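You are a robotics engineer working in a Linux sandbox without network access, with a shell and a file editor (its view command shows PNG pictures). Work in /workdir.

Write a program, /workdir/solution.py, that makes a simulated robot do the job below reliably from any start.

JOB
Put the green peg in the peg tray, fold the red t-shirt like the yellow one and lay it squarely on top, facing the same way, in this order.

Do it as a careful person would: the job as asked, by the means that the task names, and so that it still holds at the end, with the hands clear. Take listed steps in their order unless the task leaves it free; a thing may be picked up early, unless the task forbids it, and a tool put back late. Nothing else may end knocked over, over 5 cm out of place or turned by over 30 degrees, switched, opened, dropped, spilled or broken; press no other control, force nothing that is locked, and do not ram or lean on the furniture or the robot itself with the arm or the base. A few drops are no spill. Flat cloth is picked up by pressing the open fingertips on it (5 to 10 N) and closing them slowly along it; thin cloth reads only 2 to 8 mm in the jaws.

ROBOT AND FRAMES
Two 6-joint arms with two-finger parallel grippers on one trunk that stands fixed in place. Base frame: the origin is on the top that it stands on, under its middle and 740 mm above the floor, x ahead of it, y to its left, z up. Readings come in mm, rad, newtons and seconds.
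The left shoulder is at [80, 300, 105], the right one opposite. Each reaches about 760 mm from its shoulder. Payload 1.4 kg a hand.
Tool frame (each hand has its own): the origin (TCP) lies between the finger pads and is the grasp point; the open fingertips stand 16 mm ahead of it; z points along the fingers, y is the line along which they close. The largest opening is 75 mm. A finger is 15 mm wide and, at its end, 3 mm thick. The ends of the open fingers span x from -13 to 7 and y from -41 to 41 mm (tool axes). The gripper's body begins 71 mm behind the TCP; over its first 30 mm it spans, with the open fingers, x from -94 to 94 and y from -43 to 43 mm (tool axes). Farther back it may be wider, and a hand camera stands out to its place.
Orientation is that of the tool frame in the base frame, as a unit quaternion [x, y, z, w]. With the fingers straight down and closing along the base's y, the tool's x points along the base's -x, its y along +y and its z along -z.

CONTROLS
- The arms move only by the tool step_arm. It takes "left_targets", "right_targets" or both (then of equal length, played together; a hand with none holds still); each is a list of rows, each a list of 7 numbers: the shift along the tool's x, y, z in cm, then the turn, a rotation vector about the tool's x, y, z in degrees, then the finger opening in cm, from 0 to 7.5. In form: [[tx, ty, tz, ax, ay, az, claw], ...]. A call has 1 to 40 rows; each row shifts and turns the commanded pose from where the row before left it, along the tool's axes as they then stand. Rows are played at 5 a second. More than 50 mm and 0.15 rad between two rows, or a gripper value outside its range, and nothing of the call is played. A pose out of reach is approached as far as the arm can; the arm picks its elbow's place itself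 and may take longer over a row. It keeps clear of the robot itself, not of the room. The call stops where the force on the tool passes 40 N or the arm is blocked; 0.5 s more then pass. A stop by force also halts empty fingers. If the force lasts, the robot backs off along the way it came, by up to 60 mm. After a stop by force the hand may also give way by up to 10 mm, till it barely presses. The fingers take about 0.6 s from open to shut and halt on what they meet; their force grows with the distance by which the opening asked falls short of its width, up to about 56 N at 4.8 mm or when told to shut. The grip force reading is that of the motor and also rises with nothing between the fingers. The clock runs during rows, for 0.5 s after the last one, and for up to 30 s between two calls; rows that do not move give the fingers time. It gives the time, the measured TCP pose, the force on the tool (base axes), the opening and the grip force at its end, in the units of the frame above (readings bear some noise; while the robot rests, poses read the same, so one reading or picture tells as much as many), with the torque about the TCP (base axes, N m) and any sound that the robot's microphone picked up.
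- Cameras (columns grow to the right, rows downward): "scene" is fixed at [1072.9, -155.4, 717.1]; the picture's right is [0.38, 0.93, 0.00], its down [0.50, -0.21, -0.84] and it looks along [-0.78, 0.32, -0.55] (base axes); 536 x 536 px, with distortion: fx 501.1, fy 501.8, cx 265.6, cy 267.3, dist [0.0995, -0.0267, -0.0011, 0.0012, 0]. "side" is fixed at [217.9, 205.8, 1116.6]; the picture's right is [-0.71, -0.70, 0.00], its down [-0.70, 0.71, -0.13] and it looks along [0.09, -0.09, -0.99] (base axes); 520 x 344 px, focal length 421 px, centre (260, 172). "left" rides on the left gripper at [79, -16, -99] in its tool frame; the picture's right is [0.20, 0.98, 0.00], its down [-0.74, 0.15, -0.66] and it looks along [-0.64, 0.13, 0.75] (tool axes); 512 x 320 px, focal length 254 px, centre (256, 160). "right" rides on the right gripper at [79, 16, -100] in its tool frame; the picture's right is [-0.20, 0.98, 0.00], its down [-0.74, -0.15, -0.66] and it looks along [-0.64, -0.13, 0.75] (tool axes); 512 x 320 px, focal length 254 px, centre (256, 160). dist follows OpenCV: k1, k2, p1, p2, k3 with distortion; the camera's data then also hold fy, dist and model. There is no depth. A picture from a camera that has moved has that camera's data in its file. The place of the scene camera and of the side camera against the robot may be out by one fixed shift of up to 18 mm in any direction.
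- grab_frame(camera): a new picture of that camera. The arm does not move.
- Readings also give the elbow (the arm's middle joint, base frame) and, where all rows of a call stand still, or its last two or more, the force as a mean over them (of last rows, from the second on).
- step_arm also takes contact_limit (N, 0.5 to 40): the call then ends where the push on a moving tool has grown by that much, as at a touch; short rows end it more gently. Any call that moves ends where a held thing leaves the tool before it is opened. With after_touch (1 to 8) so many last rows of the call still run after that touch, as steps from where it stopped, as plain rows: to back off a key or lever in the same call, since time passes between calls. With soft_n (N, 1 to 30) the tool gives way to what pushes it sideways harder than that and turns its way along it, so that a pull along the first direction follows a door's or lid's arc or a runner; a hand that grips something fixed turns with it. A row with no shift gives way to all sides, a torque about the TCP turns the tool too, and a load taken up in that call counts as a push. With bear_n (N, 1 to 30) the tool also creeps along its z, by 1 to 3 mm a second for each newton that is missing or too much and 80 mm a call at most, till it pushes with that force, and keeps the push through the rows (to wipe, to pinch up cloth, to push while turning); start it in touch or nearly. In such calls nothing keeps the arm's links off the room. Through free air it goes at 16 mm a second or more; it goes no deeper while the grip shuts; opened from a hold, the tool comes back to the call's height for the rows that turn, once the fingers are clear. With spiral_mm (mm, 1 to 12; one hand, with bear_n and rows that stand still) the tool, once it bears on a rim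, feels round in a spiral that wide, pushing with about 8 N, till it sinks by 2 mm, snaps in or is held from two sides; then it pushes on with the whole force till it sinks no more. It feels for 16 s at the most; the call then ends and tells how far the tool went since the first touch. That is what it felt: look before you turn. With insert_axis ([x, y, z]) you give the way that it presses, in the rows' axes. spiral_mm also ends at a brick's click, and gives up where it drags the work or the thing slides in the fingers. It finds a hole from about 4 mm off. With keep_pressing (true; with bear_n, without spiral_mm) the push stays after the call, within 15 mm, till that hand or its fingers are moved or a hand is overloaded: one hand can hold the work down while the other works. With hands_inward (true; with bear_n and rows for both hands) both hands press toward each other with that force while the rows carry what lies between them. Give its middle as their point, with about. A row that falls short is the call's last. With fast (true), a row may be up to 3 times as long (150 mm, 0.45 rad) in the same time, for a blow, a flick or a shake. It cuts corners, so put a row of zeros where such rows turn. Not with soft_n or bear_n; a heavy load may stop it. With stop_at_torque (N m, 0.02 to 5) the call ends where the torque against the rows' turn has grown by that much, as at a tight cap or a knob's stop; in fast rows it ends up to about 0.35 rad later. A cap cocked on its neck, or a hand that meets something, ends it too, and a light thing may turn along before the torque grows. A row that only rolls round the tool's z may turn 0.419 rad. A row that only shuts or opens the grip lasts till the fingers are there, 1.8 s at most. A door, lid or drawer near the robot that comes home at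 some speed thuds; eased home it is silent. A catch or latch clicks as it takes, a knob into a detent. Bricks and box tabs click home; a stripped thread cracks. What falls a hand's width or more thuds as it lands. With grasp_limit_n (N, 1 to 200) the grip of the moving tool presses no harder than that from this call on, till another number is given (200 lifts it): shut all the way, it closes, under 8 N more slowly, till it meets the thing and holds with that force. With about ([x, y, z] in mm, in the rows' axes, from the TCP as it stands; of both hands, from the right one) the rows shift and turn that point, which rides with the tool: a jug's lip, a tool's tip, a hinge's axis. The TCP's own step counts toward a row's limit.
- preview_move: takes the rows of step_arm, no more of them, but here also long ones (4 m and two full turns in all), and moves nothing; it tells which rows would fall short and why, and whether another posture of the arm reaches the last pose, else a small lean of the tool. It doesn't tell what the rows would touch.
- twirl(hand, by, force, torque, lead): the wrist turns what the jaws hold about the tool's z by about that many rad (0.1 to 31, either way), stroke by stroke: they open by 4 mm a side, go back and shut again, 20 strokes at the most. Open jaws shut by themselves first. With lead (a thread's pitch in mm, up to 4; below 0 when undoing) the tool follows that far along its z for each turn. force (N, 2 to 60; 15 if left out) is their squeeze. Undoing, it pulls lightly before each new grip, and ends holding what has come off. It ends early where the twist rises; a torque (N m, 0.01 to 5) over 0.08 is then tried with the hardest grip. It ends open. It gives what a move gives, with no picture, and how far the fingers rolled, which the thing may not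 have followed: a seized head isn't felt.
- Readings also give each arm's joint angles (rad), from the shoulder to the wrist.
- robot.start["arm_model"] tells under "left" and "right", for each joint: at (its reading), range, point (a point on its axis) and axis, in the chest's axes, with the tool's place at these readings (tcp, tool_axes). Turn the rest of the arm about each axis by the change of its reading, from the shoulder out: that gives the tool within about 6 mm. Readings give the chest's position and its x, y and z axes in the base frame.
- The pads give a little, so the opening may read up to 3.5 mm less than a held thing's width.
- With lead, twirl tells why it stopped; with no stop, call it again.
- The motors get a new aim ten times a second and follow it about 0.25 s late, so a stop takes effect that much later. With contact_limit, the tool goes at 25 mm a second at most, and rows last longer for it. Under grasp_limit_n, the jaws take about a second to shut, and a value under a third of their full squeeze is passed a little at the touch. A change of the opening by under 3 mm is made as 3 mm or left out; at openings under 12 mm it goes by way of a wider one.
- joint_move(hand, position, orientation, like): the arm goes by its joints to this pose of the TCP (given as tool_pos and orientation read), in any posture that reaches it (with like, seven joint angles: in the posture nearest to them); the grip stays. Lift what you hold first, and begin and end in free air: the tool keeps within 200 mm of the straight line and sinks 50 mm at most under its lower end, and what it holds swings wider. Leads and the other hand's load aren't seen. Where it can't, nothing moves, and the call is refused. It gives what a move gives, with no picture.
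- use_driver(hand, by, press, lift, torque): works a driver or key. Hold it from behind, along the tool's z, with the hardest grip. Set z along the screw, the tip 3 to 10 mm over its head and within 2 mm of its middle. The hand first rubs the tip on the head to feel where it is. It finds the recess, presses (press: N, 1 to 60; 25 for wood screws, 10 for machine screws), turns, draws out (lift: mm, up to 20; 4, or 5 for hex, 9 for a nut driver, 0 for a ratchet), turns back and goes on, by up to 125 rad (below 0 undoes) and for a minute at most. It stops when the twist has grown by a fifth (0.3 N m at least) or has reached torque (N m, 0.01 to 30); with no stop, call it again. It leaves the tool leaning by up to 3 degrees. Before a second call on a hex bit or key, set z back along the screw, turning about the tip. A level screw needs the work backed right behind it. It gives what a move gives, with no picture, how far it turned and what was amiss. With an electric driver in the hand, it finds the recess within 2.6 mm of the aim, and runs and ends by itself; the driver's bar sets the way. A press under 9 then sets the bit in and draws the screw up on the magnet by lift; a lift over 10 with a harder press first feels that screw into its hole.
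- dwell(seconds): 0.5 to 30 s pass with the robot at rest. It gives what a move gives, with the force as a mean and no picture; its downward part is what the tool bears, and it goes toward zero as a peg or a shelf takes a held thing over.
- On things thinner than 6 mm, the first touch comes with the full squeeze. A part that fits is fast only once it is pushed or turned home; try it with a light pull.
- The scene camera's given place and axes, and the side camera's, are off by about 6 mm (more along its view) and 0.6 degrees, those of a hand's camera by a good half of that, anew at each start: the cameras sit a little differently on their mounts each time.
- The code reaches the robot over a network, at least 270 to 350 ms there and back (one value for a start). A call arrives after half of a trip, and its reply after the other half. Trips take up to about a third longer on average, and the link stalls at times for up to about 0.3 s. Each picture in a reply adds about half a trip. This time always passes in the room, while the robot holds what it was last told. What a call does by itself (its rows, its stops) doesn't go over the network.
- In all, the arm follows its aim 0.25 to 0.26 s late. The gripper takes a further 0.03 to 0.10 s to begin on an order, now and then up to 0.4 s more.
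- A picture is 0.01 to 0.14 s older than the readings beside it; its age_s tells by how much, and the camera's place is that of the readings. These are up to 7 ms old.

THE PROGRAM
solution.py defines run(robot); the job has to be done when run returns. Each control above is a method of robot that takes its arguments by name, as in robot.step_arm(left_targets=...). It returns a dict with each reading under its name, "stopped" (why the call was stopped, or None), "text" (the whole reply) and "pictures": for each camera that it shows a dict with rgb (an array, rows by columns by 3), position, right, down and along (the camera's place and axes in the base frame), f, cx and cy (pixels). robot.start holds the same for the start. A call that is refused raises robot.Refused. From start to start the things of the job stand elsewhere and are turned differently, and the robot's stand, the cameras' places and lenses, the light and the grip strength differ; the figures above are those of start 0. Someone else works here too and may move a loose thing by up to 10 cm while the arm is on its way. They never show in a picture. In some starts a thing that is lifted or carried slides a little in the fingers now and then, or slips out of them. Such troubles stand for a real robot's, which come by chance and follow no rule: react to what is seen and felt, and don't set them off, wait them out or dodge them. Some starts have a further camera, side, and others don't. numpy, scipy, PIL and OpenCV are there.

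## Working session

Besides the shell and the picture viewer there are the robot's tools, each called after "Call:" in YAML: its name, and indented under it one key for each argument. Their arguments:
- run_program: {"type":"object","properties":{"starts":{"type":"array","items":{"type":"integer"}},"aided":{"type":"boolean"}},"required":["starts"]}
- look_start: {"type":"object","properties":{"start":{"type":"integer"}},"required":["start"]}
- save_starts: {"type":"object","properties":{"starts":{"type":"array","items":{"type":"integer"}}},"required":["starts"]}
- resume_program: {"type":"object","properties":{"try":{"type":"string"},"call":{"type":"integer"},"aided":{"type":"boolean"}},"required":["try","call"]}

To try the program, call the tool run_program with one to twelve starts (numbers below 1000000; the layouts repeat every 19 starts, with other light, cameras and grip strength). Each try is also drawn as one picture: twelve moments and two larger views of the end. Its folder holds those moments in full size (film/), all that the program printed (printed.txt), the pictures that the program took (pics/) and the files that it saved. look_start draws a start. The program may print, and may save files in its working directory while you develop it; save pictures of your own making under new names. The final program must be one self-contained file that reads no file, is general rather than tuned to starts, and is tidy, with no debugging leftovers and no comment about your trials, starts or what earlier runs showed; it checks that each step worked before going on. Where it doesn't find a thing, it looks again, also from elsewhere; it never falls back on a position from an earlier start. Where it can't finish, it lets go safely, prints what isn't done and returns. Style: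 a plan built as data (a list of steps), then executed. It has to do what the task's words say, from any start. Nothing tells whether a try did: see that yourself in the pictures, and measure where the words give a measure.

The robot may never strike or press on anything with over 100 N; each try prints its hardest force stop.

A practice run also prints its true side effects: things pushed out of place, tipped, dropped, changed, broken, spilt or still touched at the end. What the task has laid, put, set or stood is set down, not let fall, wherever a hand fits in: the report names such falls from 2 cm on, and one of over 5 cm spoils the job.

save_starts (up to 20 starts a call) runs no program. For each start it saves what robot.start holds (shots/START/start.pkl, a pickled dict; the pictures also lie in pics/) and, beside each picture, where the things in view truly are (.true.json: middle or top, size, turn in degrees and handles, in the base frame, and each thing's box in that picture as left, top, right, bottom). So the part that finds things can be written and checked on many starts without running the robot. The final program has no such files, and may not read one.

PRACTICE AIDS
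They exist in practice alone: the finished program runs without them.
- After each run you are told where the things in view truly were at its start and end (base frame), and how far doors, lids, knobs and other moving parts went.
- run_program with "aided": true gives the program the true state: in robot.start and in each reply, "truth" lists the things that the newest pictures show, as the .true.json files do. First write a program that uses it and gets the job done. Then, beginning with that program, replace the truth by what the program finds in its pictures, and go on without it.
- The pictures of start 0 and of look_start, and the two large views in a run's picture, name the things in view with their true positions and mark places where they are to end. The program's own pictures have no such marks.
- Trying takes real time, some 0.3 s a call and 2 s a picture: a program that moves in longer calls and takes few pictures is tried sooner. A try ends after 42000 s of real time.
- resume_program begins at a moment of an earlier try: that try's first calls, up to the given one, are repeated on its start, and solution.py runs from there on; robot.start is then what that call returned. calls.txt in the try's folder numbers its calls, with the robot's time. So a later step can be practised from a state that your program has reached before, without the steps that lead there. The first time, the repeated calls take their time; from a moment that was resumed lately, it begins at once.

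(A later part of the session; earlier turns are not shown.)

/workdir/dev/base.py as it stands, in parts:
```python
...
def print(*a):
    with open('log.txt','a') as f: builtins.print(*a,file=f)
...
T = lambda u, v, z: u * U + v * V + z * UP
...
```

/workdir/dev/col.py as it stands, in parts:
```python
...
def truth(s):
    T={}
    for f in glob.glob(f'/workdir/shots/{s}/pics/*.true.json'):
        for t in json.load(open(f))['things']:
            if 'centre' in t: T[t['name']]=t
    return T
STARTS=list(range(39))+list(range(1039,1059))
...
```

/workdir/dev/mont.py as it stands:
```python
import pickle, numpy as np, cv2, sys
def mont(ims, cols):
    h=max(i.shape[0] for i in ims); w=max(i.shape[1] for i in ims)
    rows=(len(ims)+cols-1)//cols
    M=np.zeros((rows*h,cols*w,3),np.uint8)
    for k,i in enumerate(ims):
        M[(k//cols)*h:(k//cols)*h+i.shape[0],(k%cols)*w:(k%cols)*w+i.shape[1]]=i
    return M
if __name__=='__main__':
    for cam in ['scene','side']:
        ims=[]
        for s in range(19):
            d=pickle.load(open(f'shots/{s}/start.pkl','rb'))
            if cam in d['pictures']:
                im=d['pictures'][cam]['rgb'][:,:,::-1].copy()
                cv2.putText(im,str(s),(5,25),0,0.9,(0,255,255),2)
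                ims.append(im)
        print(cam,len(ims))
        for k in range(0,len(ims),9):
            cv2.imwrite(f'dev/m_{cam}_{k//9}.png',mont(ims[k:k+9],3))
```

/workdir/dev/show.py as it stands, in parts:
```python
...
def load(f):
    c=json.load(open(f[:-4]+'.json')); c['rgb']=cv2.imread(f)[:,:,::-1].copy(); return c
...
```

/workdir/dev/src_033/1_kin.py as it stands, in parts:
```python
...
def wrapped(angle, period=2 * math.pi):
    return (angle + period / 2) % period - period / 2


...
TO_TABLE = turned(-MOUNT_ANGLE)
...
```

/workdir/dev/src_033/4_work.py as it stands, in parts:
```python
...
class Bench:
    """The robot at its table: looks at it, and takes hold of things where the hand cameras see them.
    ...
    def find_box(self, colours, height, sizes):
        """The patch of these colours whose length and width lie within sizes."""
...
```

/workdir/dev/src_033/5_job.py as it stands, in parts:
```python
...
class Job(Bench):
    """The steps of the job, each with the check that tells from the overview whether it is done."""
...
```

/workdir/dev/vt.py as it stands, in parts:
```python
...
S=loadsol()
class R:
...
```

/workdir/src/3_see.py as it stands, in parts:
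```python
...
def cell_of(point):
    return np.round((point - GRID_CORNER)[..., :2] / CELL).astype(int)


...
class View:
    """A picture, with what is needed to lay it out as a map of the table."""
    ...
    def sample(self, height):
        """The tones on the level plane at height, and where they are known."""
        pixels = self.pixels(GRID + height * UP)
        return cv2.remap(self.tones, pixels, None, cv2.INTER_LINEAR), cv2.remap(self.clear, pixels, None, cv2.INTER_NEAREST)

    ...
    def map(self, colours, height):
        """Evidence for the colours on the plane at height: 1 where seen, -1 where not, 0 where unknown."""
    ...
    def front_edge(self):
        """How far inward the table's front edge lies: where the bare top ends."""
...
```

```bash
cd /workdir && cat src/1_kin.py src/2_arms.py
```

```text
"""Put the green peg in its tray, then fold the red t-shirt and lay it on the pile.

Lengths are in mm.  All places are in the table's frame: the base frame turned so that ALONG runs
along the table's front edge, toward the pile, and INWARD away from that edge.  A hand's place is
that of its fingertips.
"""
import contextlib
import itertools
import math
import re
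from collections import namedtuple

import cv2
import numpy as np
from scipy import ndimage
from scipy.spatial.transform import Rotation

# ---------------------------------------------------------------------------------- geometry

ALONG, INWARD, UP = np.eye(3)
FLAT = np.array([1.0, 1.0, 0.0])


def at(x, y, z=0.0):
    return np.array([x, y, z], float)


def length(vector):
    return float(np.linalg.norm(vector))


def unit(vector):
    return vector / max(length(vector), 1e-9)


def toward(angle):
    return at(math.cos(angle), math.sin(angle))


def bearing(vector):
    return math.atan2(vector[1], vector[0])


def left_of(vector):
    return at(-vector[1], vector[0])


def turned(angle):
    return np.column_stack([toward(angle), left_of(toward(angle)), UP])


def wrapped(angle, period=2 * math.pi):
    return (angle + period / 2) % period - period / 2


# -------------------------------------------------------------------------------- kinematics

HANDS = ("left", "right")
MOUNT_ANGLE = math.pi / 4
TO_TABLE = turned(-MOUNT_ANGLE)
FOOT = {"left": TO_TABLE @ at(60, 300), "right": TO_TABLE @ at(60, -300)}
POLE = unit(TO_TABLE @ at(-0.28, 0, 1))
TIP = at(-3, 0, 16)
SHOULDER_OUT, SHOULDER_UP, UPPER_ARM, FOREARM, FOREARM_BEND = 20.0, 105.0, 264.0, 252.2, 0.2402
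WRIST, HAND, CRANK = 74.0, 166.3 + TIP[2], 44.0 + TIP[0]
LOW = np.array([-2.5 - MOUNT_ANGLE, -1.53, 0.30, -1.535, -1.535, -2.059])
HIGH = np.array([2.5 - MOUNT_ANGLE, 2.05, 3.05, 1.535, 1.535, 2.059])
SPARE = np.array([0.1, 0.1, 0.1, 0.1, 0.1, 0.06])
PARKED = {"left": np.array([0.55, -0.55, 1.9, 1.0, 0, 0]), "right": np.array([-1.45, -0.45, 1.8, 1.0, 0, 0])}
OVER_FLOOR = {"left": np.array([-1.7, 0.98, 0.75, 1.05, 0.7, 1.8]), "right": np.array([-0.9, 0.35, 1.35, 1.35, 0, 0])}

# Balls that cover a hand (tool axes) and, after them, the links behind it.
HAND_BALLS = np.array([[79, 0, -99], [30, 0, -120], [-44, 0, -105], [-70, 0, -88], [-20, 0, -45], [-44, 0, -166]]) - TIP
RADII = np.array([24, 18, 50, 40, 28, 45, 40, 48, 40, 42, 45, 55, 45.0])


def chain(hand, joints):
    """Fingertip places, tool axes and covering balls for rows of (pan, shoulder, elbow, pitch, yaw, roll)."""
    pan, lift, bend, pitch, yaw, roll = np.atleast_2d(joints).T[:, :, None]
    out, side = np.cos(pan) * ALONG + np.sin(pan) * INWARD, np.cos(pan) * INWARD - np.sin(pan) * ALONG

    def ray(angle):
        return np.sin(angle) * out + np.cos(angle) * UP

    shoulder = FOOT[hand] + SHOULDER_UP * UP + SHOULDER_OUT * out
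    elbow = shoulder + UPPER_ARM * ray(lift)
    wrist = elbow + FOREARM * ray(lift + bend - FOREARM_BEND)
    link, belly = ray(lift + bend + pitch), ray(lift + bend + pitch + math.pi / 2)
    knuckle = wrist + WRIST * link
    z, flank = np.cos(yaw) * link + np.sin(yaw) * side, np.cos(yaw) * side - np.sin(yaw) * link
    x, y = np.cos(roll) * belly + np.sin(roll) * flank, np.cos(roll) * flank - np.sin(roll) * belly
    tips, axes = knuckle + HAND * z + CRANK * x, np.stack([x, y, z], 2)
    links = [knuckle - 55 * belly, wrist, wrist - 35 * belly, (2 * wrist + elbow) / 3, (wrist + 2 * elbow) / 3,
             elbow, (elbow + shoulder) / 2]
    balls = np.concatenate([tips[:, None] + np.einsum("nij,kj->nki", axes, HAND_BALLS), np.stack(links, 1)], 1)
    return tips, axes, balls


def pose_of(hand, joints):
    tips, axes, _ = chain(hand, joints)
    return tips[0], axes[0]


def reach_with(hand, tip, wrists):
    """Joints that bring the fingertips to tip with each row of (slope, yaw, roll), and the spans they need."""
    slope, yaw, roll = wrists.T
    ahead = WRIST + HAND * np.cos(yaw) - CRANK * np.sin(roll) * np.sin(yaw)
    aside = HAND * np.sin(yaw) + CRANK * np.sin(roll) * np.cos(yaw)
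    offset = (tip - FOOT[hand]) * FLAT
    swing = np.arcsin(np.clip(aside / max(length(offset), 1.0), -0.99, 0.99))
    out = length(offset) * np.cos(swing) - SHOULDER_OUT - ahead * np.sin(slope) - CRANK * np.cos(roll) * np.cos(slope)
    up = tip[2] - SHOULDER_UP - ahead * np.cos(slope) + CRANK * np.cos(roll) * np.sin(slope)
    span = np.hypot(out, up)
    cosine = np.clip((span ** 2 - UPPER_ARM ** 2 - FOREARM ** 2) / (2 * UPPER_ARM * FOREARM), -0.999, 0.9999)
    bend = np.arccos(cosine) + FOREARM_BEND
    lift = np.arctan2(out, up) - np.arctan2(FOREARM * np.sqrt(1 - cosine ** 2), UPPER_ARM + FOREARM * cosine)
    return np.stack([bearing(offset) - swing, lift, bend, slope - lift - bend, yaw, roll], 1), span


def joints_for(hand, tip, axes):
    x, _, z = axes.T
    out = unit((tip - HAND * z - CRANK * x - FOOT[hand]) * FLAT)
    slope = wrapped(math.atan2(z @ out, z[2]) - 2.5) + 2.5
    belly = math.cos(slope) * out - math.sin(slope) * UP
    yaw = math.asin(np.clip(z @ left_of(out), -1, 1))
    roll = math.atan2(x @ np.cross(z, belly), x @ belly)
    return reach_with(hand, tip, np.array([[slope, yaw, roll]]))[0][0]


# A hand's goal: where its fingertips go, and wishes (line in the tool, its direction, weight) for its attitude.
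Goal = namedtuple("Goal", "tip wishes")
CLOSING, FINGERS = np.eye(3)[1:]


def gripping(tip, closing, pointing=-UP):
    """The goal with the fingers pointing that way and both fingertips level on the line of closing."""
    return Goal(tip, [(CLOSING, closing, at(4, 4, 30)), (FINGERS, unit(pointing), 2.0)])


def excess(values, softness):
    """The values' positive parts, with the kink at zero rounded off."""
    return softness * np.logaddexp(0, values / softness)


class Planner:
    """Finds postures that meet the hands' goals, clear of the robot itself and of the boxes on the table.

    Postures hold the joints' true angles: their readings plus the arm's offsets.
    """

    def __init__(self):
        self.boxes, self.offsets = [], {hand: np.zeros(6) for hand in HANDS}

    def strain(self, hand, goal, wrists):
        """How far each candidate wrist misses the wishes, the joint ranges and the room it needs; and its balls."""
        joints, span = reach_with(hand, goal.tip, wrists)
        readings = joints - self.offsets[hand]
        axes, balls = chain(hand, joints)[1], chain(hand, readings)[2]
        terms = [weight * (axes @ line - direction) for line, direction, weight in goal.wishes]
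        terms.append(0.6 * excess(span - 499, 1.2)[:, None])
        terms.append(60 * excess(np.maximum(LOW + SPARE - readings, readings - HIGH + SPARE), 0.008))
        girth = np.interp(balls[:, :, 2], (130, 190), (78, 62))
        overlaps = [RADII + 5 - balls[:, :, 2], RADII + girth - np.linalg.norm(np.cross(balls, POLE), axis=2)]
        for other, foot in FOOT.items():
            count = 6 if other == hand else 9
            overlaps.append(RADII[:count] + 82 - np.linalg.norm((balls[:, :count] - foot) * FLAT, axis=2))
        for box in self.boxes:
            local = (balls[:, :9] - box.centre * FLAT) @ turned(box.angle)
            outside = np.abs(local) - at(*np.divide(box.size, 2), box.centre[2])
            overlaps.append(RADII[:9] + 5 - np.linalg.norm(np.maximum(0, outside), axis=2))
        return np.concatenate(terms + [0.3 * excess(overlap, 1.2) for overlap in overlaps], 1), balls

    def solve(self, goals, start, idle=None, keep=0.25):
        """The posture near start that best meets the hands' goals, and its remaining strain."""
        first = np.concatenate([[start[hand][1:4].sum(), *start[hand][4:]] for hand in goals])
        count = len(first)
        resting = [chain(hand, joints - self.offsets[hand])[2] for hand, joints in (idle or {}).items()]

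        def residuals(wrists):
            terms, bodies = [keep * (wrists - first)], list(resting)
            for index, (hand, goal) in enumerate(goals.items()):
                term, balls = self.strain(hand, goal, wrists[:, 3 * index:3 * index + 3])
                terms.append(term)
                bodies.append(balls)
            if len(bodies) == 2:
                gaps = np.linalg.norm(bodies[0][:, :, None] - bodies[1][:, None], axis=3) - RADII[:, None] - RADII
                terms.append(0.15 * excess(34 - gaps, 2.0).reshape(len(wrists), -1))
            return np.concatenate(terms, 1)

        wrists, probes = first, np.vstack([np.zeros(count), 1e-5 * np.eye(count)])
        for _ in range(40):
            rows = residuals(wrists + probes)
            slopes = (rows[1:] - rows[0]) / 1e-5
            steps = [np.linalg.solve(slopes @ slopes.T + damping * np.eye(count), slopes @ rows[0]) for damping in (0.3, 10, 300)]
            trials = np.array([wrists] + [wrists - part * step * min(1, 0.3 / (np.abs(step).max() + 1e-9))
                                          for step in steps for part in (1, 0.4, 0.1)])
            costs = (residuals(trials) ** 2).sum(1)
            wrists = trials[costs.argmin()]
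            if costs.min() > costs[0] - 1e-3:
                break
        posture = {hand: reach_with(hand, goal.tip, wrists[None, 3 * index:3 * index + 3])[0][0]
                   for index, (hand, goal) in enumerate(goals.items())}
        return posture, float((residuals(wrists[None])[0, count:] ** 2).sum())

    def solve_afresh(self, hand, goal):
        """One arm's best joints for a goal, from whichever way round the wrist gets there."""
        slope = 2.9 - max(0.0, goal.tip[2] - 100) / 250
        seeds = reach_with(hand, goal.tip, np.array([[slope, 0, roll] for roll in (-1.4, 0, 1.4)]))[0]
        return min((self.solve({hand: goal}, {hand: seed}, keep=0.02) for seed in seeds), key=lambda found: found[1])[0][hand]


# ------------------------------------------------------------------------------------ motion

FRICTION = np.radians([0.45, 0.8, 0.9, 2.2, 2.0, 1.3])
SAG = np.radians([0, 0.3, -0.2, 0.6, 0, 0])
STIFFNESS = 1000.0 * np.array([80, 80, 80, 10, 10, 10])
FULL_STEP, FULL_TURN, MOST_ROWS, WATCHED_ROWS = 46.0, 0.14, 40, 14
CLEAR_HEIGHT, DEEPEST_AIM, HOLDING = 115.0, 60.0, 0.7

# A stretch of motion: postures to pass, the finger opening at its end, and the longest step of a row.
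Leg = namedtuple("Leg", "postures opening step rows", defaults=(FULL_STEP, 1))


class Setback(Exception):
    """A step did not go as planned; the scene has to be looked at again."""


class Unseen(Setback):
    """A thing does not show in the pictures; it has to be looked for from other places."""


class Stuck(Setback):
    """Another go at the step would not help."""


def pressing(posture, force):
    """The aim at which the soft joints make the fingertips bear straight down with force, or less at a long reach."""
    aims = {}
    for hand, joints in posture.items():
        heights = chain(hand, joints + np.vstack([np.zeros(6), 1e-4 * np.eye(6)]))[0][:, 2]
        levers = (heights[1:] - heights[0]) / 1e-4
        give = levers / STIFFNESS
        aims[hand] = joints - give * min(force, DEEPEST_AIM / (give @ levers))
    return aims


def paced(aims, leg):
    """Poses along the joint aims, for each hand, spaced evenly and no farther apart than the leg allows."""
    knots = np.arange(len(aims))
    fine = np.linspace(0, knots[-1], 16 * knots[-1] + 1)

    def between(hand, places):
        joints = np.array([aim[hand] for aim in aims])
        return chain(hand, np.stack([np.interp(places, knots, column) for column in joints.T], 1))[:2]

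    effort = np.full(len(fine) - 1, 1e-6)
    for hand in aims[0]:
        tips, axes = between(hand, fine)
        turns = np.arccos(np.clip((np.einsum("nij,nij->n", axes[1:], axes[:-1]) - 1) / 2, -1, 1))
        shifts = np.linalg.norm(np.diff(tips, axis=0), axis=1)
        effort = np.maximum(effort, np.maximum(shifts / leg.step, turns / (FULL_TURN * max(1, leg.step / FULL_STEP))))
    total = np.concatenate([[0], np.cumsum(effort)])
    marks = np.linspace(0, total[-1], max(math.ceil(total[-1]), leg.rows) + 1)[1:]
    return {hand: list(zip(*between(hand, np.interp(marks, total, fine)))) for hand in aims[0]}


def rejoining(pose, step):
    """Two steps that lead from a pose to one of a path."""
    turn = Rotation.from_matrix(pose[1].T @ step[1]).as_rotvec()
    return [(pose[0] + part * (step[0] - pose[0]), pose[1] @ Rotation.from_rotvec(part * turn).as_matrix(), step[2])
            for part in (1 / 3, 2 / 3)]


class Arms(Planner):
    """Plays the arms' moves, aiming each joint ahead by what its friction holds back and its reading is off."""

    def __init__(self, robot):
        super().__init__()
        self.robot, self.reading, self.astray = robot, robot.start, set()
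        self.aim = {hand: self.read_pose(hand) for hand in HANDS}
        self.claw = {hand: min(75.0, self.opening(hand)) for hand in HANDS}
        self.lead = {hand: np.array([FRICTION - SAG, -FRICTION - SAG]) for hand in HANDS}

    def read_pose(self, hand):
        axes = TO_TABLE @ Rotation.from_quat(self.reading[hand + "_orientation"]).as_matrix()
        return TO_TABLE @ self.reading[hand + "_tool_pos"] + axes @ TIP, axes

    def pose(self, hand):
        return pose_of(hand, self.posture([hand])[hand])

    def opening(self, hand):
        return self.reading[hand + "_opening"]

    def posture(self, hands=HANDS):
        return {hand: joints_for(hand, *self.read_pose(hand)) + self.offsets[hand] for hand in hands}

    def true_up(self, hand, twist):
        """Put it down to the wrist's joints that the hand truly stands turned by twist, a rotation vector."""
        axes = chain(hand, self.posture([hand])[hand] + np.vstack([np.zeros(6), 1e-4 * np.eye(6)[3:]]))[1]
        spins = Rotation.from_matrix(axes[1:] @ axes[0].T).as_rotvec() / 1e-4
        change = np.concatenate([np.zeros(3), np.linalg.solve(spins.T, twist)])
        self.offsets[hand] += change
        self.lead[hand] -= change

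    def through(self, posture, stations, idle=None):
        """The postures that meet each station's goals in turn, from posture on, and their mean strain."""
        if idle is None:
            idle = self.posture([hand for hand in HANDS if hand not in posture])
        postures, total = [], 0.0
        for goals in stations:
            posture, cost = self.solve(goals, posture, idle)
            postures.append(posture)
            total += cost
        return postures, total / len(stations)

    def shifted(self, posture, shift):
        """The posture with the fingertips moved by shift (one for all, or one a hand) in the same attitude."""
        goals = {}
        for hand, joints in posture.items():
            tip, axes = pose_of(hand, joints)
            goals[hand] = Goal(tip + (shift[hand] if isinstance(shift, dict) else shift),
                               [(CLOSING, axes[:, 1], at(8, 8, 30)), (FINGERS, axes[:, 2], 4.0)])
        return self.through(posture, [goals])[0][0]

    def raised(self, posture, height=CLEAR_HEIGHT):
        return self.shifted(posture, {hand: UP * max(0.0, height - pose_of(hand, joints)[0][2])
                                      for hand, joints in posture.items()})

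    def travel(self, posture, opening):
        """Go to posture from above, over everything on the table."""
        way = [self.raised(self.posture(posture)), self.raised(posture), self.shifted(posture, 12 * UP)]
        self.move([Leg(way[:1], None), Leg(way[1:], opening), Leg([posture], opening, 12)], learn=True)

    def at_work(self):
        """The posture of the arms that are not parked."""
        return {hand: joints for hand, joints in self.posture().items() if np.abs(joints - PARKED[hand]).max() > 0.15}

    def park(self):
        if self.at_work():
            self.move([Leg([self.raised(self.posture()), PARKED], None)])

    def move(self, legs, learn=False, **options):
        """Play the legs.  With learn, they end in free air: note how far the joints trail their aims there.

        After a call that broke off, that tells where the aim has got to instead.
        """
        hands = list(legs[0].postures[0])
        posture = self.posture(hands)
        aims = [{hand: joints_for(hand, *self.aim[hand]) for hand in hands}]
        lead = {hand: aims[0][hand] - posture[hand] for hand in hands}
        run_up = {hand: np.zeros(6) for hand in hands}
        claw, paths = dict(self.claw), {hand: [] for hand in hands}
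        for leg in legs:
            aims = aims[-1:]
            for following in leg.postures:
                for hand in hands:
                    change = following[hand] - posture[hand]
                    run_up[hand] = change + np.where(change * run_up[hand] >= 0, run_up[hand], 0)
                    lead[hand] = np.select([change > 0.002, change < -0.002], self.lead[hand], lead[hand])
                posture = following
                aims.append({hand: np.clip(posture[hand] + lead[hand], LOW + 0.01, HIGH - 0.01) for hand in hands})
            for hand, poses in paced(aims, leg).items():
                openings = np.linspace(claw[hand], claw[hand] if leg.opening is None else leg.opening, len(poses) + 1)
                paths[hand] += [(*pose, opening) for pose, opening in zip(poses, openings[1:])]
                claw[hand] = openings[-1]
        self.play(paths, fast=any(leg.step > FULL_STEP for leg in legs), **options)
        for hand, joints in self.posture(hands if learn else []).items():
            if hand in self.astray:
                self.aim[hand], self.astray = pose_of(hand, joints + lead[hand]), self.astray - {hand}
                continue
            for known, moved in zip(self.lead[hand], (run_up[hand] > 0.03, run_up[hand] < -0.03)):
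                known[moved] += 0.6 * np.clip(aims[-1][hand] - joints - known, -FRICTION, FRICTION)[moved]

    def rows(self, hand, path):
        rows = []
        for tip, axes, opening in path:
            last_tip, last_axes = self.aim[hand]
            shift = last_axes.T @ (tip - axes @ TIP - last_tip) + TIP
            turn = Rotation.from_matrix(last_axes.T @ axes).as_rotvec(degrees=True)
            rows.append([*(shift / 10).tolist(), *turn.tolist(), float(opening) / 10])
            self.aim[hand], self.claw[hand] = (tip, axes), opening
        return rows

    def play(self, paths, most=MOST_ROWS, **options):
        """Play each hand's poses in calls of at most so many rows; a thing that only shifts in the fingers does not end them."""
        while any(paths.values()):
            count = max(map(len, paths.values()))
            done = math.ceil(count / math.ceil(count / most))
            rows = {hand + "_targets": self.rows(hand, path[:done]) for hand, path in paths.items()}
            try:
                self.reading = self.robot.step_arm(**rows, **options)
            except self.robot.Refused as refusal:
                self.reading = dict(self.robot.dwell(seconds=0.5), stopped=str(refusal))
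            stopped = self.reading["stopped"]
            if stopped or "out of reach" in self.reading["text"]:
                halted = set(HANDS if stopped else paths)
                self.aim.update({hand: self.read_pose(hand) for hand in halted})
                shifted = re.search(r"row (\d+).*left the tool", stopped or "")
                if not shifted or min(map(self.opening, paths)) < HOLDING:
                    self.astray |= halted
                    raise Setback(stopped or "a pose was out of reach")
                done = int(shifted[1]) - 1
            paths = {hand: path[done:] for hand, path in paths.items()}
            if stopped:
                paths = {hand: rejoining(self.aim[hand], path[0]) + path for hand, path in paths.items()}
```

```bash
cd /workdir && cat dev/vt.py dev/ed.py && cat dev/fake2.py && ls shots | wc -l && ls shots/0 shots/0/pics 2>/dev/null; cat src/dbg.py
```

```text
"""check detection on saved starts"""
import sys,pickle,glob,json,importlib.util,numpy as np,cv2,math,time
sys.path.insert(0,'/workdir/dev')
from col import truth,STARTS
from mont import mont
def loadsol():
    spec=importlib.util.spec_from_file_location('sol','/workdir/solution.py'); S=importlib.util.module_from_spec(spec); spec.loader.exec_module(S); return S
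S=loadsol()
class R:
    def __init__(s,d): s.start=d
COL={'red':(0,0,255),'brown':(0,80,140),'yellow':(0,255,255),'green':(0,255,0),'blue':(255,0,0)}
def paint(v,z=10):
    px=v.pixels(S.GRID+z*S.UP); im=cv2.remap(v.picture['rgb'][:,:,::-1].copy(),px,None,cv2.INTER_LINEAR)
    known=v.sample(z)[1]; im[known==0]//=3
    for c in COL:
        m=np.uint8(v.map([c],z)>0); cs=cv2.findContours(m,cv2.RETR_LIST,cv2.CHAIN_APPROX_NONE)[0]; cv2.drawContours(im,[k for k in cs if len(k)>6],-1,COL[c],1)
    return im
if __name__=='__main__':
    cam=sys.argv[1]; ims=[]
    for s in map(int,sys.argv[2:]):
        d=pickle.load(open(f'/workdir/shots/{s}/start.pkl','rb')); a=S.Arms(R(d)); v=S.View(cam,d['pictures'][cam],a)
        im=paint(v); e=v.front_edge(); r=int(S.cell_of(S.at(0,e))[1]); im[r,::4]=255; im=im[::-1].copy()
        cv2.putText(im,f'{s} {e:.0f}',(5,20),0,0.7,(0,255,255),2); ims.append(im[30:,50:650])
    cv2.imwrite('/workdir/dev/o.png',mont(ims,3))
def sub(f,a,b,n=1):
    f='/workdir/src/'+f if '/' not in f else f
    s=open(f).read(); assert a in s,(f,a); open(f,'w').write(s.replace(a,b) if n==0 else s.replace(a,b,n))
def block(f,start,end,new):
    """replace from start up to (not including) end"""
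    f='/workdir/src/'+f if '/' not in f else f
    s=open(f).read(); i=s.index(start); j=s.index(end,i+1) if end else len(s); open(f,'w').write(s[:i]+new+s[j:])
"""dry run: kinematic stand-in with drawn maps. python3 dev/fake2.py [-v] starts"""
import sys,pickle,json,glob,os,numpy as np,importlib.util,time,math,cv2
from scipy.spatial.transform import Rotation as Rot
sys.path.insert(0,'/workdir/dev')
from col import truth
def loadsol():
    spec=importlib.util.spec_from_file_location('sol','/workdir/solution.py'); S=importlib.util.module_from_spec(spec); spec.loader.exec_module(S); return S
HALF=[(0,15),(60,-5),(148,35),(243,115),(190,198),(148,178),(148,413)]
def shirt(stage,job,f):
    if stage=='heap': return None
    e=job.edge
    def st(pts,o,deg):
        up=S.toward(math.radians(deg)); return [S.at(*o)-t*up+s*S.left_of(up) for s,t in pts]
    other=[(-s,t) for s,t in HALF[::-1]]
    d=f.d; b=f.b; deg=-15 if e>-350 else -8
    hb=S.at(b-15,e+335)+413*S.toward(math.radians(deg))-148*S.left_of(S.toward(math.radians(deg)))
    B=st([(225,140),(190,198),(148,178),(148,413)]+other[:-1],hb[:2]+S.at(0,min(305,-45-e)-312)[:2],deg)
    if stage=='open_heap': return [(65+d,-100),(370+d,-28),(372+d,-80),(345+d,-92),(470+d,-280),(300+d,-420),(150+d,-420),(80+d,-280),(0+d,-280)]
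    if stage=='spread': return B
    if stage=='fold_in_half': return st([(0,15),(60,-5),(148,35),(190,20),(200,120),(148,178),(148,214),(-148,214),(-148,178),(-200,120),(-190,20),(-148,35),(-60,-5)],(300,job.middle[1]),0)
    return f.pile+S.corners_of((180,219))@S.turned(0.05)[:,:2].T
THICK=dict(left=3 if '-thin' in sys.argv else 5,right=3 if '-thin2' in sys.argv else 5)
class Fake:
    class Refused(Exception): pass
    def __init__(s,n):
        s.start=pickle.load(open(f'/workdir/shots/{n}/start.pkl','rb')); s.T=truth(n)
        s.start['truth']=list(s.T.values()); s.r=dict(s.start); s.r['text']=''; s.warn={}
    def say(s,*a):
        key=(S.DBG['tag'],a[0],a[1])
        if key not in s.warn: s.warn[key]=1; S.log('WARN',S.DBG['tag'],*a)
    def step_arm(s,**k):
        r=dict(s.r); P={}
        for h in S.HANDS:
            if h+'_targets' in k:
                p=np.array(r[h+'_tool_pos']);R=Rot.from_quat(r[h+'_orientation']).as_matrix(); rows=k[h+'_targets']; assert 0<len(rows)<=40; P[h]=[]
                for row in rows:
                    m=3 if k.get('fast') else 1
                    assert np.linalg.norm(row[:3])<=5*m and np.radians(np.linalg.norm(row[3:6]))<=0.15*m and 0<=row[6]<=7.5,row
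                    p=p+R@np.array(row[:3])*10; R=R@Rot.from_rotvec(np.radians(row[3:6])).as_matrix()
                    A=S.TO_TABLE@R; tip=S.TO_TABLE@p+A@S.TIP; q=S.joints_for(h,tip,A); P[h].append(q); t,_,b=S.chain(h,q); b=b[0]
                    if min((q-S.LOW).min(),(S.HIGH-q).min())<0.012 or S.length(t[0]-tip)>1: s.say('LIMIT',h,tip,np.degrees(q))
                    c=(np.linalg.norm(np.cross(b,S.POLE),axis=1)-S.RADII).min()
                    if c<52: s.say('POLE',h,tip,round(c))
                    if S.length((tip-S.FOOT[h])[:2])<195 and tip[2]<200: s.say('OWN',h,tip)
                r[h+'_tool_pos']=p.tolist(); r[h+'_orientation']=Rot.from_matrix(R).as_quat().tolist(); r[h+'_opening']=max(16 if S.DBG['tag']=='put_peg' else THICK[h],row[6]*10)
        for h in S.HANDS:
            if h not in P:
                A=S.TO_TABLE@Rot.from_quat(r[h+'_orientation']).as_matrix(); P[h]=[S.joints_for(h,S.TO_TABLE@r[h+'_tool_pos']+A@S.TIP,A)]*len(rows)
        a,b=(S.chain(h,np.array(P[h]))[2] for h in S.HANDS); G=np.linalg.norm(a[:,:,None]-b[:,None],axis=3)-S.RADII[:,None]-S.RADII; c=G.min(); i=np.unravel_index(G.argmin(),G.shape)
        if c<24: s.say('CLOSE',S.DBG['n'],round(c),'row,ballL,ballR',[int(x) for x in i],'of',len(rows),[S.chain(h,P[h][i[0]])[0][0] for h in S.HANDS])
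        r['clock']+=0.85+0.2*len(rows); s.r=r; return r
    def grab_frame(s,camera): return s.start
    def dwell(s,seconds): return s.r
def patch(f):
    def draw(pts):
        m=np.full(S.GRID_SHAPE,-1,np.float32); cv2.fillPoly(m,[S.cell_of(np.array([S.at(*p[:2]) for p in pts]))],1); return m
    def rect(n):
        t=f.T[n]; return S.TO_TABLE@t['centre']+S.corners_of(t['size'][:2])@S.turned(math.radians(t['yaw']-45))[:,:2].T
    f.stage='heap'
    def mp(job,colours,height,views=None):
        c=colours[0]
        if c=='red':
            pts=shirt(f.stage,job,f)
            if pts is None:
                t=f.T['red t-shirt']; oc=np.array(t['own_corners']); A=S.unit((S.TO_TABLE@(oc[3]-oc[2]))*S.FLAT)
                pts=[S.TO_TABLE@t['centre']+a*A+b*S.left_of(A) for a,b in [(-154,35),(-90,-60),(-20,-110),(50,-50),(117,0),(112,30),(0,90),(-100,75)]]
        elif c=='blue': pts=[(0,0),(1,0),(1,1)]
        elif c=='yellow' and hasattr(f,'pile'): pts=f.pile+S.corners_of((176,216))@S.turned(0.05)[:,:2].T
        elif c=='green' and hasattr(f,'peg'): pts=f.peg
        else: pts=rect({'green':'green peg','brown':'peg tray','yellow':'folded yellow t-shirt'}[c])
        return np.where(S.GRID[...,1]<job.edge,np.float32(-1),draw(pts))
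    S.Bench.map=mp
    def drawn(job,r,goal,*a): f.pile=goal*S.FLAT
    def pushed(job,r): f.pile=job.home.centre*S.FLAT
    def released(job,r,*a):
        f.stage=S.DBG['tag']
        if f.stage=='open_heap': f.d=np.clip(job.room()-280,200,230)-215; f.b=np.clip(job.room()-420,100,130)
    def pegged(job,r): f.peg=job.tray.centre+S.corners_of((100,16))@S.turned(job.tray.angle)[:,:2].T
    S.wrap(S.Job,'draw_pile',drawn); S.wrap(S.Job,'push_pile',pushed); S.wrap(S.Bench,'release',released); S.wrap(S.Job,'take_peg',pegged)
    S.Bench.blindness=lambda job,c: c=='scene'
    vm=S.View.map
    S.View.map=lambda v,c,h: draw(f.pile[:2]+S.corners_of((186,226))) if c==['yellow','blue'] else vm(v,c,h)
    S.View.collar=lambda v,near,up,reach:(0*near,0.5)
    S.View.front_edge=lambda v: -332. if (S.TO_TABLE@f.T['folded yellow t-shirt']['centre'])[1]>-190 else -382.
if __name__=='__main__':
    os.makedirs('/tmp/fk',exist_ok=True); os.chdir('/tmp/fk')
    for n in [int(a) for a in sys.argv[1:] if a.isdigit()]:
        for x in glob.glob('*'): os.remove(x)
        S=loadsol(); t=time.time(); f=Fake(n); patch(f); S.run(f); print('start',n,'cpu',round(time.time()-t,1),'clock',round(f.r['clock'],1))
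        print(''.join(l[:200].rstrip()+'\n' for l in open('log.txt') if '-v' in sys.argv or not l.startswith(('     ','   truth','   box','   again','   miss','   pinch','[','==','VAR'))),end='')
91
shots/0:
pics
start.pkl

shots/0/pics:
000_left.json
000_left.png
000_left.true.json
000_right.json
000_right.png
000_right.true.json
000_scene.json
000_scene.png
000_scene.true.json
000_side.json
000_side.png
000_side.true.json


# ======================= development only =======================
import builtins, time, traceback, pickle
np.set_printoptions(precision=1, suppress=True, linewidth=200)
def log(*a):
    with open('log.txt', 'a') as f: builtins.print(*a, file=f)
PEGS=[(252,-82),(206,-194),(263,-172),(315,-24),(235,-58),(181,-95),(191,-144),(225,153),(117,15),(317,-69),(196,-209),(171,18),(165,81),(273,-64),(156,-32),(247,-120),(233,-151),(59,-107),(191,6)]
DBG = dict(tag='', t0=time.time(), truth={}, n=0)
def layout(robot):
    if 'truth' not in robot.start: return 0
    p = [t for t in robot.start['truth'] if t['name'] == 'green peg'][0]['centre']
    return int(np.argmin([math.hypot(p[0] - a, p[1] - b) for a, b in PEGS]))
def wrap(cls, name, after=None, before=None):
    inner = getattr(cls, name)
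    def outer(self, *a, **k):
        if before: before(self, *a, **k)
        r = None
        try:
            r = inner(self, *a, **k); return r
        finally:
            if after: after(self, r, *a, **k)
    setattr(cls, name, outer)
def after_play(s, r, paths, **k):
    r = s.reading; DBG['n'] += 1
    extra = [l[:200] for l in r['text'].split('\n') if l and not l.startswith(('left_', 'right_', 'chest', 'clock', 'left joints', 'right joints'))]
    log(f"[{r['clock']:.1f}s real {time.time()-DBG['t0']:.0f}] {DBG['tag']} rows {len(next(iter(paths.values())))}", (r['stopped'] or '')[:150], extra or '')
def after_move(s, r, legs, **k):
    for h, q in legs[-1].postures[-1].items():
        p, R = s.pose(h); p1, R1 = pose_of(h, q)
        log('    ', h, 'at', p, 'err', p - p1, 'jerr', np.degrees(joints_for(h, p, R) - q), 'tilt', round(math.degrees(math.acos(min(1, -R[2, 2])))), 'open', s.opening(h), 'F', np.array(s.reading[h + '_wrist_force']))
wrap(Arms, 'play', after_play); wrap(Arms, 'move', after_move)
def tt(p): return (TO_TABLE @ p).round().astype(int).tolist()
def grab(self, camera):
    shift = self.offset * (camera == self.fixed[0])
    r = self.robot.grab_frame(camera=camera); DBG['n'] += 1
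    for t in r.get('truth', []):
        if 'centre' in t: DBG['truth'][t['name']] = t
    t = DBG['truth'].get('red t-shirt')
    if t and camera == self.fixed[0]:
        log('   truth', [tt(p) for p in t['own_corners']], 'neck', tt(t['neck']), 'open', t['lies_open'], 'top', t['top_z'])
    with open('snaps.txt', 'a') as f: builtins.print(repr((DBG['tag'], (camera,), DBG['truth'])), file=f)
    with open('states.pkl', 'ab') as f: pickle.dump((DBG['tag'], camera, DBG['n'], {k: v for k, v in self.arms.reading.items() if k != 'pictures'}, shift, self.whites, self.edge, self.arms.offsets), f)
    view = View(camera, r['pictures'][camera], self.arms, self.whites[camera], shift); self.whites[camera] = view.white
    return view
Bench.grab = grab
wrap(Bench, 'miss', lambda s, r, hand, view, point, *a: log('   miss', hand, point, '->', r))
wrap(Bench, 'find_box', lambda s, r, c, *a: log('   box', c, r))
wrap(Bench, 'find_again', lambda s, r, v, c, box, *a: log('   again', c, r and (r.centre - box.centre, round(math.degrees(r.angle - box.angle)))))
wrap(Bench, 'look', lambda s, r, *a: s.grab('side') if s.fixed[0] == 'scene' else s.grab('scene') if DBG['tag'] in DBG.get('scene', ()) else None)
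wrap(Arms, 'true_up', lambda s, r, hand, twist: log('   wrist', hand, np.degrees(s.offsets[hand][3:])))
wrap(Bench, 'blindness', lambda s, r, c: log('   blind', c, round(r, 3)))
wrap(Bench, 'pinch', lambda s, r, *a: log('   pinched', [s.arms.opening(h) for h in s.pinches], 'deeper', [round(length(d)) for d in s.deeper.values()]), lambda s, *a: log('   pinch', {h: (p.point, round(math.degrees(bearing(p.closing)))) for h, p in s.pinches.items()}, 'misses', s.misses))
wrap(Job, 'find_pile', lambda s, r: s.pile and log('   pile', s.pile.centre, round(math.degrees(s.pile.angle)), 'true', [(tt(DBG['truth'][n]['centre']), DBG['truth'][n]['yaw'] + 45) for n in ('folded yellow t-shirt', 'folded blue t-shirt') if n in DBG['truth']]))
wrap(View, 'collar', lambda s, r, near, *a: log('   collar', near, '->', r))
wrap(Job, 'lie', lambda s, r: r and log('   lie', round(r.length), round(math.degrees(bearing(r.up))), r.neck))
wrap(Job, 'misses_at_pile', lambda s, r, *a: log('   there', r))
def before_release(s, *a):
    if DBG['tag'] == 'lay_on_pile':
        F = turned(s.pile.angle - math.pi / 2)
        log('   RELEASE', {h: ((s.arms.pose(h)[0] - s.misses[h] - s.pile.centre * FLAT) @ F).round().tolist() for h in HANDS}, [s.arms.opening(h) for h in HANDS])
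wrap(Bench, 'release', None, before_release)
def logged(step):
    def guard(f, what):
        def inner(job):
            DBG['tag'] = step.act.__name__
            if what == 'act': log('==', DBG['tag'], 'call', DBG['n'])
            try: r = f(job)
            except Setback as e: log('   SETBACK', what, e); raise
            except Exception: log('   SETBACK', traceback.format_exc()); raise
            if what == 'done': log('   done?', DBG['tag'], r)
            return r
        return inner
    return guard(step.act, 'act'), guard(step.done, 'done')
_new = {step.act: logged(step) for step in PLAN}
PLAN = [Step(s.words, *_new[s.act], s.needs and _new[s.needs][0]) for s in PLAN]
DBG['tag'] = 'put_peg'
def after_through(s, r, posture, stations, idle=None):
    if idle is not None: return
    for q, st in zip(r[0], stations):
        for h in q:
            e = length(pose_of(h, q[h])[0] - st[h].tip)
            if e > 2: log('   SHORT', DBG['tag'], h, st[h].tip, round(e))
    ws = [(q['left'], st['left'].wishes[3]) for q, st in zip(r[0], stations) if 'left' in st and len(st['left'].wishes) > 3]
    if ws: log('   hinge off/tilt', [(round(math.degrees(math.acos(min(1, pose_of('left', q)[1] @ w[0] @ w[1])))), round(math.degrees(math.acos(-pose_of('left', q)[1][2, 2])))) for q, w in ws])
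def after_stance(s, r, pinches, *a, **k):
    for h, q in r[0].items():
        R = pose_of(h, q)[1]; tilt = math.degrees(math.acos(min(1, -R[2, 2]))); off = math.degrees(math.acos(min(1, R[:, 1] @ r[1][h].closing))); slant = math.degrees(math.asin(R[2, 1]))
        if tilt > 30 or off > 10 or abs(slant) > 2: log('   STANCE', DBG['tag'], h, pinches[h].point, 'tilt', round(tilt), 'off', round(off), 'slant', round(slant, 1))
wrap(Arms, 'through', after_through); wrap(Bench, 'stance', after_stance)
```

```bash
cd /workdir && cat > dev/t25.py <<'EOF'
import sys,pickle,math,numpy as np,cv2
sys.path.insert(0,'/workdir/dev')
from vt import S,R
from col import truth,STARTS
from multiprocessing import Pool
def one(s):
    d=pickle.load(open(f'/workdir/shots/{s}/start.pkl','rb')); T=truth(s); out=[]
    for cam in ('side','scene'):
        job=S.Job(R(d)); job.views=[S.View(cam,d['pictures'][cam],job.arms)]; job.edge=job.views[0].front_edge()
        for name,col,h,sizes in (('peg tray',S.TRAY_COLOURS,30.,((125,185),(65,115))),('green peg',['green'],12.,((75,135),(8,34)))):
            t=T[name]; c=S.TO_TABLE@t['centre']
            known=job.views[0].sample(h)[1]; cell=S.cell_of(c); k=known[max(0,cell[1]-35):cell[1]+35,max(0,cell[0]-35):cell[0]+35].mean()
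            for mode in (0,1):
                m=S.Bench.map
                if mode: job.map=lambda colours,height,views=None: np.minimum(m(job,colours,height,views),m(job,colours,0,views))
                else: job.map=lambda colours,height,views=None: m(job,colours,height,views)
                try:
                    b=job.find_box(col,h,sizes); out.append((s,cam,name,mode,k,*(b.centre-c)[:2],math.degrees(S.wrapped(b.angle-math.radians(t['yaw']-45),math.pi)),*b.size,*t['size']))
                except S.Unseen: out.append((s,cam,name,mode,k,*[np.nan]*5,*t['size']))
    return out
if __name__=='__main__':
    rows=sum(Pool(4).map(one,STARTS),[])
    pickle.dump(rows,open('/workdir/dev/t25.pkl','wb'))
    np.set_printoptions(precision=1,suppress=True,linewidth=200)
    for cam in ('side','scene'):
        for name in ('peg tray','green peg'):
            for mode in (0,1):
                a=np.array([r[4:] for r in rows if r[1:4]==(cam,name,mode)]); full=a[a[:,0]>0.97]; ok=full[~np.isnan(full[:,1])]
                print(cam,name,mode,'n',len(a),'found',(~np.isnan(a[:,1])).sum(),'full',len(full),'found',len(ok),'mean',ok[:,1:6].mean(0),'sd',ok[:,1:6].std(0),'min',ok[:,1:6].min(0),'max',ok[:,1:6].max(0),'true',a[:,6:].min(0),a[:,6:].max(0))
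EOF
nproc; time python3 dev/t25.py
```

```text
2
side peg tray 0 n 59 found 50 full 38 found 37 mean [ -3.2   1.9   0.2 153.9  89.5] sd [8.5 8.3 0.7 2.9 2.4] min [-22.2 -15.3  -1.3 149.3  85.4] max [ 15.4  16.1   1.8 159.7  93.9] true [150.  85.  30.] [150.  85.  30.]
side peg tray 1 n 59 found 50 full 38 found 38 mean [  0.4   2.4  -0.1 149.   85.2] sd [8.3 8.7 0.8 1.6 2. ] min [-16.2 -15.3  -1.7 145.4  81.6] max [ 15.5  20.1   2.  152.1  89. ] true [150.  85.  30.] [150.  85.  30.]
side green peg 0 n 59 found 59 full 55 found 55 mean [-1.5 -0.   0.  98.7 19.2] sd [8.8 8.3 1.2 2.7 1.2] min [-17.4 -16.5  -2.3  89.2  17.1] max [ 19.7  19.7   2.8 104.   22.3] true [102.  18.  16.] [102.  18.  16.]
side green peg 1 n 59 found 59 full 55 found 55 mean [-2.3 -1.3 -0.3 96.8 16.7] sd [8.7 8.5 1.6 3.1 1. ] min [-19.4 -18.5  -3.8  87.3  14.1] max [ 17.7  17.7   3.8 100.8  19.9] true [102.  18.  16.] [102.  18.  16.]
scene peg tray 0 n 59 found 41 full 41 found 33 mean [  1.2  -7.   -0.  160.5  98.6] sd [ 9.  10.7  1.2  8.4  5.5] min [-21.9 -26.3  -2.5 150.2  89.7] max [ 22.3  10.6   1.9 184.4 110.7] true [150.  85.  30.] [150.  85.  30.]
scene peg tray 1 n 59 found 53 full 41 found 40 mean [ -3.4   4.   -0.2 150.2  82.5] sd [10.5 14.3  1.1  4.1  2. ] min [-34.  -21.4  -3.  144.7  79.6] max [ 18.3  54.    2.7 165.   89.3] true [150.  85.  30.] [150.  85.  30.]
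scene green peg 0 n 59 found 55 full 50 found 50 mean [ -4.8   1.4  -0.3 108.   23. ] sd [12.5 11.9  1.4  4.3  4.2] min [-28.3 -25.2  -3.6  97.9  17.7] max [ 31.2  32.9   2.8 117.2  33. ] true [102.  18.  16.] [102.  18.  16.]
scene green peg 1 n 59 found 57 full 50 found 50 mean [-9.7  4.  -0.3 98.6 17.2] sd [12.7 12.8  1.3  2.5  0.9] min [-34.3 -23.2  -3.1  90.6  15.2] max [ 23.2  40.9   2.9 102.9  19.1] true [102.  18.  16.] [102.  18.  16.]
real	0m23.864s
user	0m45.817s
sys	0m0.798s
```

```bash
cd /workdir && ls runs | tail -8 && ls runs/033* | head -30; ls runs/033*/* | head -40; cat dev/fin2.py; cat dev/rep.py
```

```text
033_start426
033_start429
033_start431
033_start432
033_start433
033_start434
033_start435
033_start436
runs/033_start421:
calls.txt
film
film.png
log.txt
pics
printed.txt
snaps.txt
solution.py
states.pkl

runs/033_start422:
calls.txt
film
film.png
log.txt
pics
printed.txt
snaps.txt
solution.py
states.pkl

runs/033_start423:
calls.txt
film
film.png
log.txt
pics
printed.txt
snaps.txt
runs/033_start421/calls.txt
runs/033_start421/film.png
runs/033_start421/log.txt
runs/033_start421/printed.txt
runs/033_start421/snaps.txt
runs/033_start421/solution.py
runs/033_start421/states.pkl
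runs/033_start422/calls.txt
runs/033_start422/film.png
runs/033_start422/log.txt
runs/033_start422/printed.txt
runs/033_start422/snaps.txt
runs/033_start422/solution.py
runs/033_start422/states.pkl
runs/033_start423/calls.txt
runs/033_start423/film.png
runs/033_start423/log.txt
runs/033_start423/printed.txt
runs/033_start423/snaps.txt
runs/033_start423/solution.py
runs/033_start423/states.pkl
runs/033_start424/calls.txt
runs/033_start424/film.png
runs/033_start424/log.txt
runs/033_start424/printed.txt
runs/033_start424/snaps.txt
runs/033_start424/solution.py
runs/033_start424/states.pkl
runs/033_start426/calls.txt
runs/033_start426/film.png
runs/033_start426/log.txt
runs/033_start426/printed.txt
runs/033_start426/snaps.txt
runs/033_start426/solution.py
runs/033_start426/states.pkl
runs/033_start429/calls.txt
runs/033_start429/film.png
runs/033_start429/log.txt
runs/033_start429/printed.txt
runs/033_start429/snaps.txt
"""python3 dev/fin2.py RUN [starts]: unaided runs; packet (after laying, at the end) against the yellow seen before laying"""
import sys,os,pickle; sys.path.insert(0,'/workdir/dev')
from rep import *
run=sys.argv[1]; only=sys.argv[2:]; ims=[]
base=pickle.load(open('/workdir/shots/0/start.pkl','rb')); arms=S.Arms(R(base)); arms.posture=lambda hands=S.HANDS: S.PARKED
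def fmap(v,c,z): return v.map([c],z)
def fit(field,z):
    field=field.copy(); field[S.GRID[...,1]>-20]=np.minimum(field[S.GRID[...,1]>-20],0)
    o=S.blobs(field,6000); c,a=o[0].mean(0),math.pi/2
    for step,reach in ((4,70),(1,8)): c,a,_=S.fit_shape(field,S.FOLDED,c,a+np.radians(step*np.arange(-7,8)),reach,200)
    return c,a
def crop(v,c,a,z=55,k=1.3):
    up=S.toward(a); rt=-S.left_of(up); Y,X=np.meshgrid(np.arange(150,-150,-1/k),np.arange(-130,130,1/k),indexing='ij')
    im=cv2.remap(v.picture['rgb'][:,:,::-1].copy(),v.pixels(c*S.FLAT+X[...,None]*rt+Y[...,None]*up+z*S.UP),None,cv2.INTER_CUBIC)
    return np.uint8(np.clip(im*(170/max(1,np.percentile(im,80))),0,255)),lambda x,y:(int((x+130)*k),int((150-y)*k))
for d in sorted(glob.glob(f'/workdir/runs/{run}_start*'),key=lambda d:int(d.split('start')[1])):
    s=d.split('start')[1]
    if only and s not in only: continue
    fs=sorted(glob.glob(d+'/pics/*.png')); cam=fs[-1].split('_')[-1][:-4]
    hand=max(i for i,f in enumerate(fs) if f.endswith('right.png'))
    V=lambda f:S.View(cam,load(f),arms)
    pre=V([f for f in fs[:hand] if f.endswith(cam+'.png')][-1]); after=[f for f in fs[hand:] if f.endswith(cam+'.png')]; lay=V(after[0]); end=V(after[-1])
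    c,a=fit(fmap(pre,'yellow',39),39); up=S.toward(a); rt=-S.left_of(up)
    o=S.blobs(fmap(lay,'red',52)*(S.GRID[...,1]<0),8000)[0]; x,y=(o-c)@rt,(o-c)@up
    E=lambda p,m:(np.median(p[m&(p<0)]),np.median(p[m&(p>0)]))
    xs,ys=E(x,abs(y)<70),E(y,abs(x)<60); n,cl=lay.collar(c*S.FLAT+112*up+60*S.UP,up,36)
    print(f'{s:>4} {cam:5} pics {len(fs)} edges L R B T (+ = outside the yellow 176x216): {-xs[0]-88:+4.0f} {xs[1]-88:+4.0f} {-ys[0]-108:+4.0f} {ys[1]-108:+4.0f}  extremes {-x.min()-88:+4.0f} {x.max()-88:+4.0f} {-y.min()-108:+4.0f} {y.max()-108:+4.0f}  size {np.ptp(x):.0f} {np.ptp(y):.0f} collar {(n-c)@rt:+3.0f} {(n-c)@up:+4.0f} {cl:.2f} yaw {math.degrees(a):.0f}')
    im,px=crop(lay,c,a); cv2.rectangle(im,px(-88,108),px(88,-108),(0,255,255),1); cv2.putText(im,s,(5,15),0,0.55,(0,255,255),1); ims.append(im)
    try: c2,a2=fit(fmap(end,'red',55),55)
    except IndexError: c2,a2=c,a
    im,px=crop(end,c2,a2); cv2.putText(im,s+' end',(5,15),0,0.55,(0,255,255),1); ims.append(im)
for k in range(0,len(ims),12): cv2.imwrite(f'/workdir/dev/o{k//12}.png',mont(ims[k:k+12],4))
"""rebuild the Views of a run: states(run,start) -> [(tag,cam,n,reading,picture,shift,whites,edge,truth)]"""
import sys,pickle,glob,numpy as np,cv2,math
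sys.path.insert(0,'/workdir/dev')
from vt import S,R,paint
from show import snaps,load
from mont import mont
def states(run,s):
    d=f'/workdir/runs/{run}_start{s}'; out=[]; f=open(d+'/states.pkl','rb')
    for tag,got,truth in snaps(d):
        try: rec=pickle.load(f); t,cam,n,reading,shift,whites,edge=rec[:7]
        except EOFError: break
        out.append(dict(tag=t,cam=cam,n=n,reading=reading,pic=load(got[cam]),shift=shift,whites=whites,edge=edge,truth=truth,file=got[cam],offsets=rec[7] if len(rec)>7 else None))
    return out
def view(x,own=False):
    a=S.Arms(R(x['reading']))
    if x.get('offsets'): a.offsets=x['offsets']
    return S.View(x['cam'],x['pic'],a,x['whites'][x['cam']],x['shift'])
```

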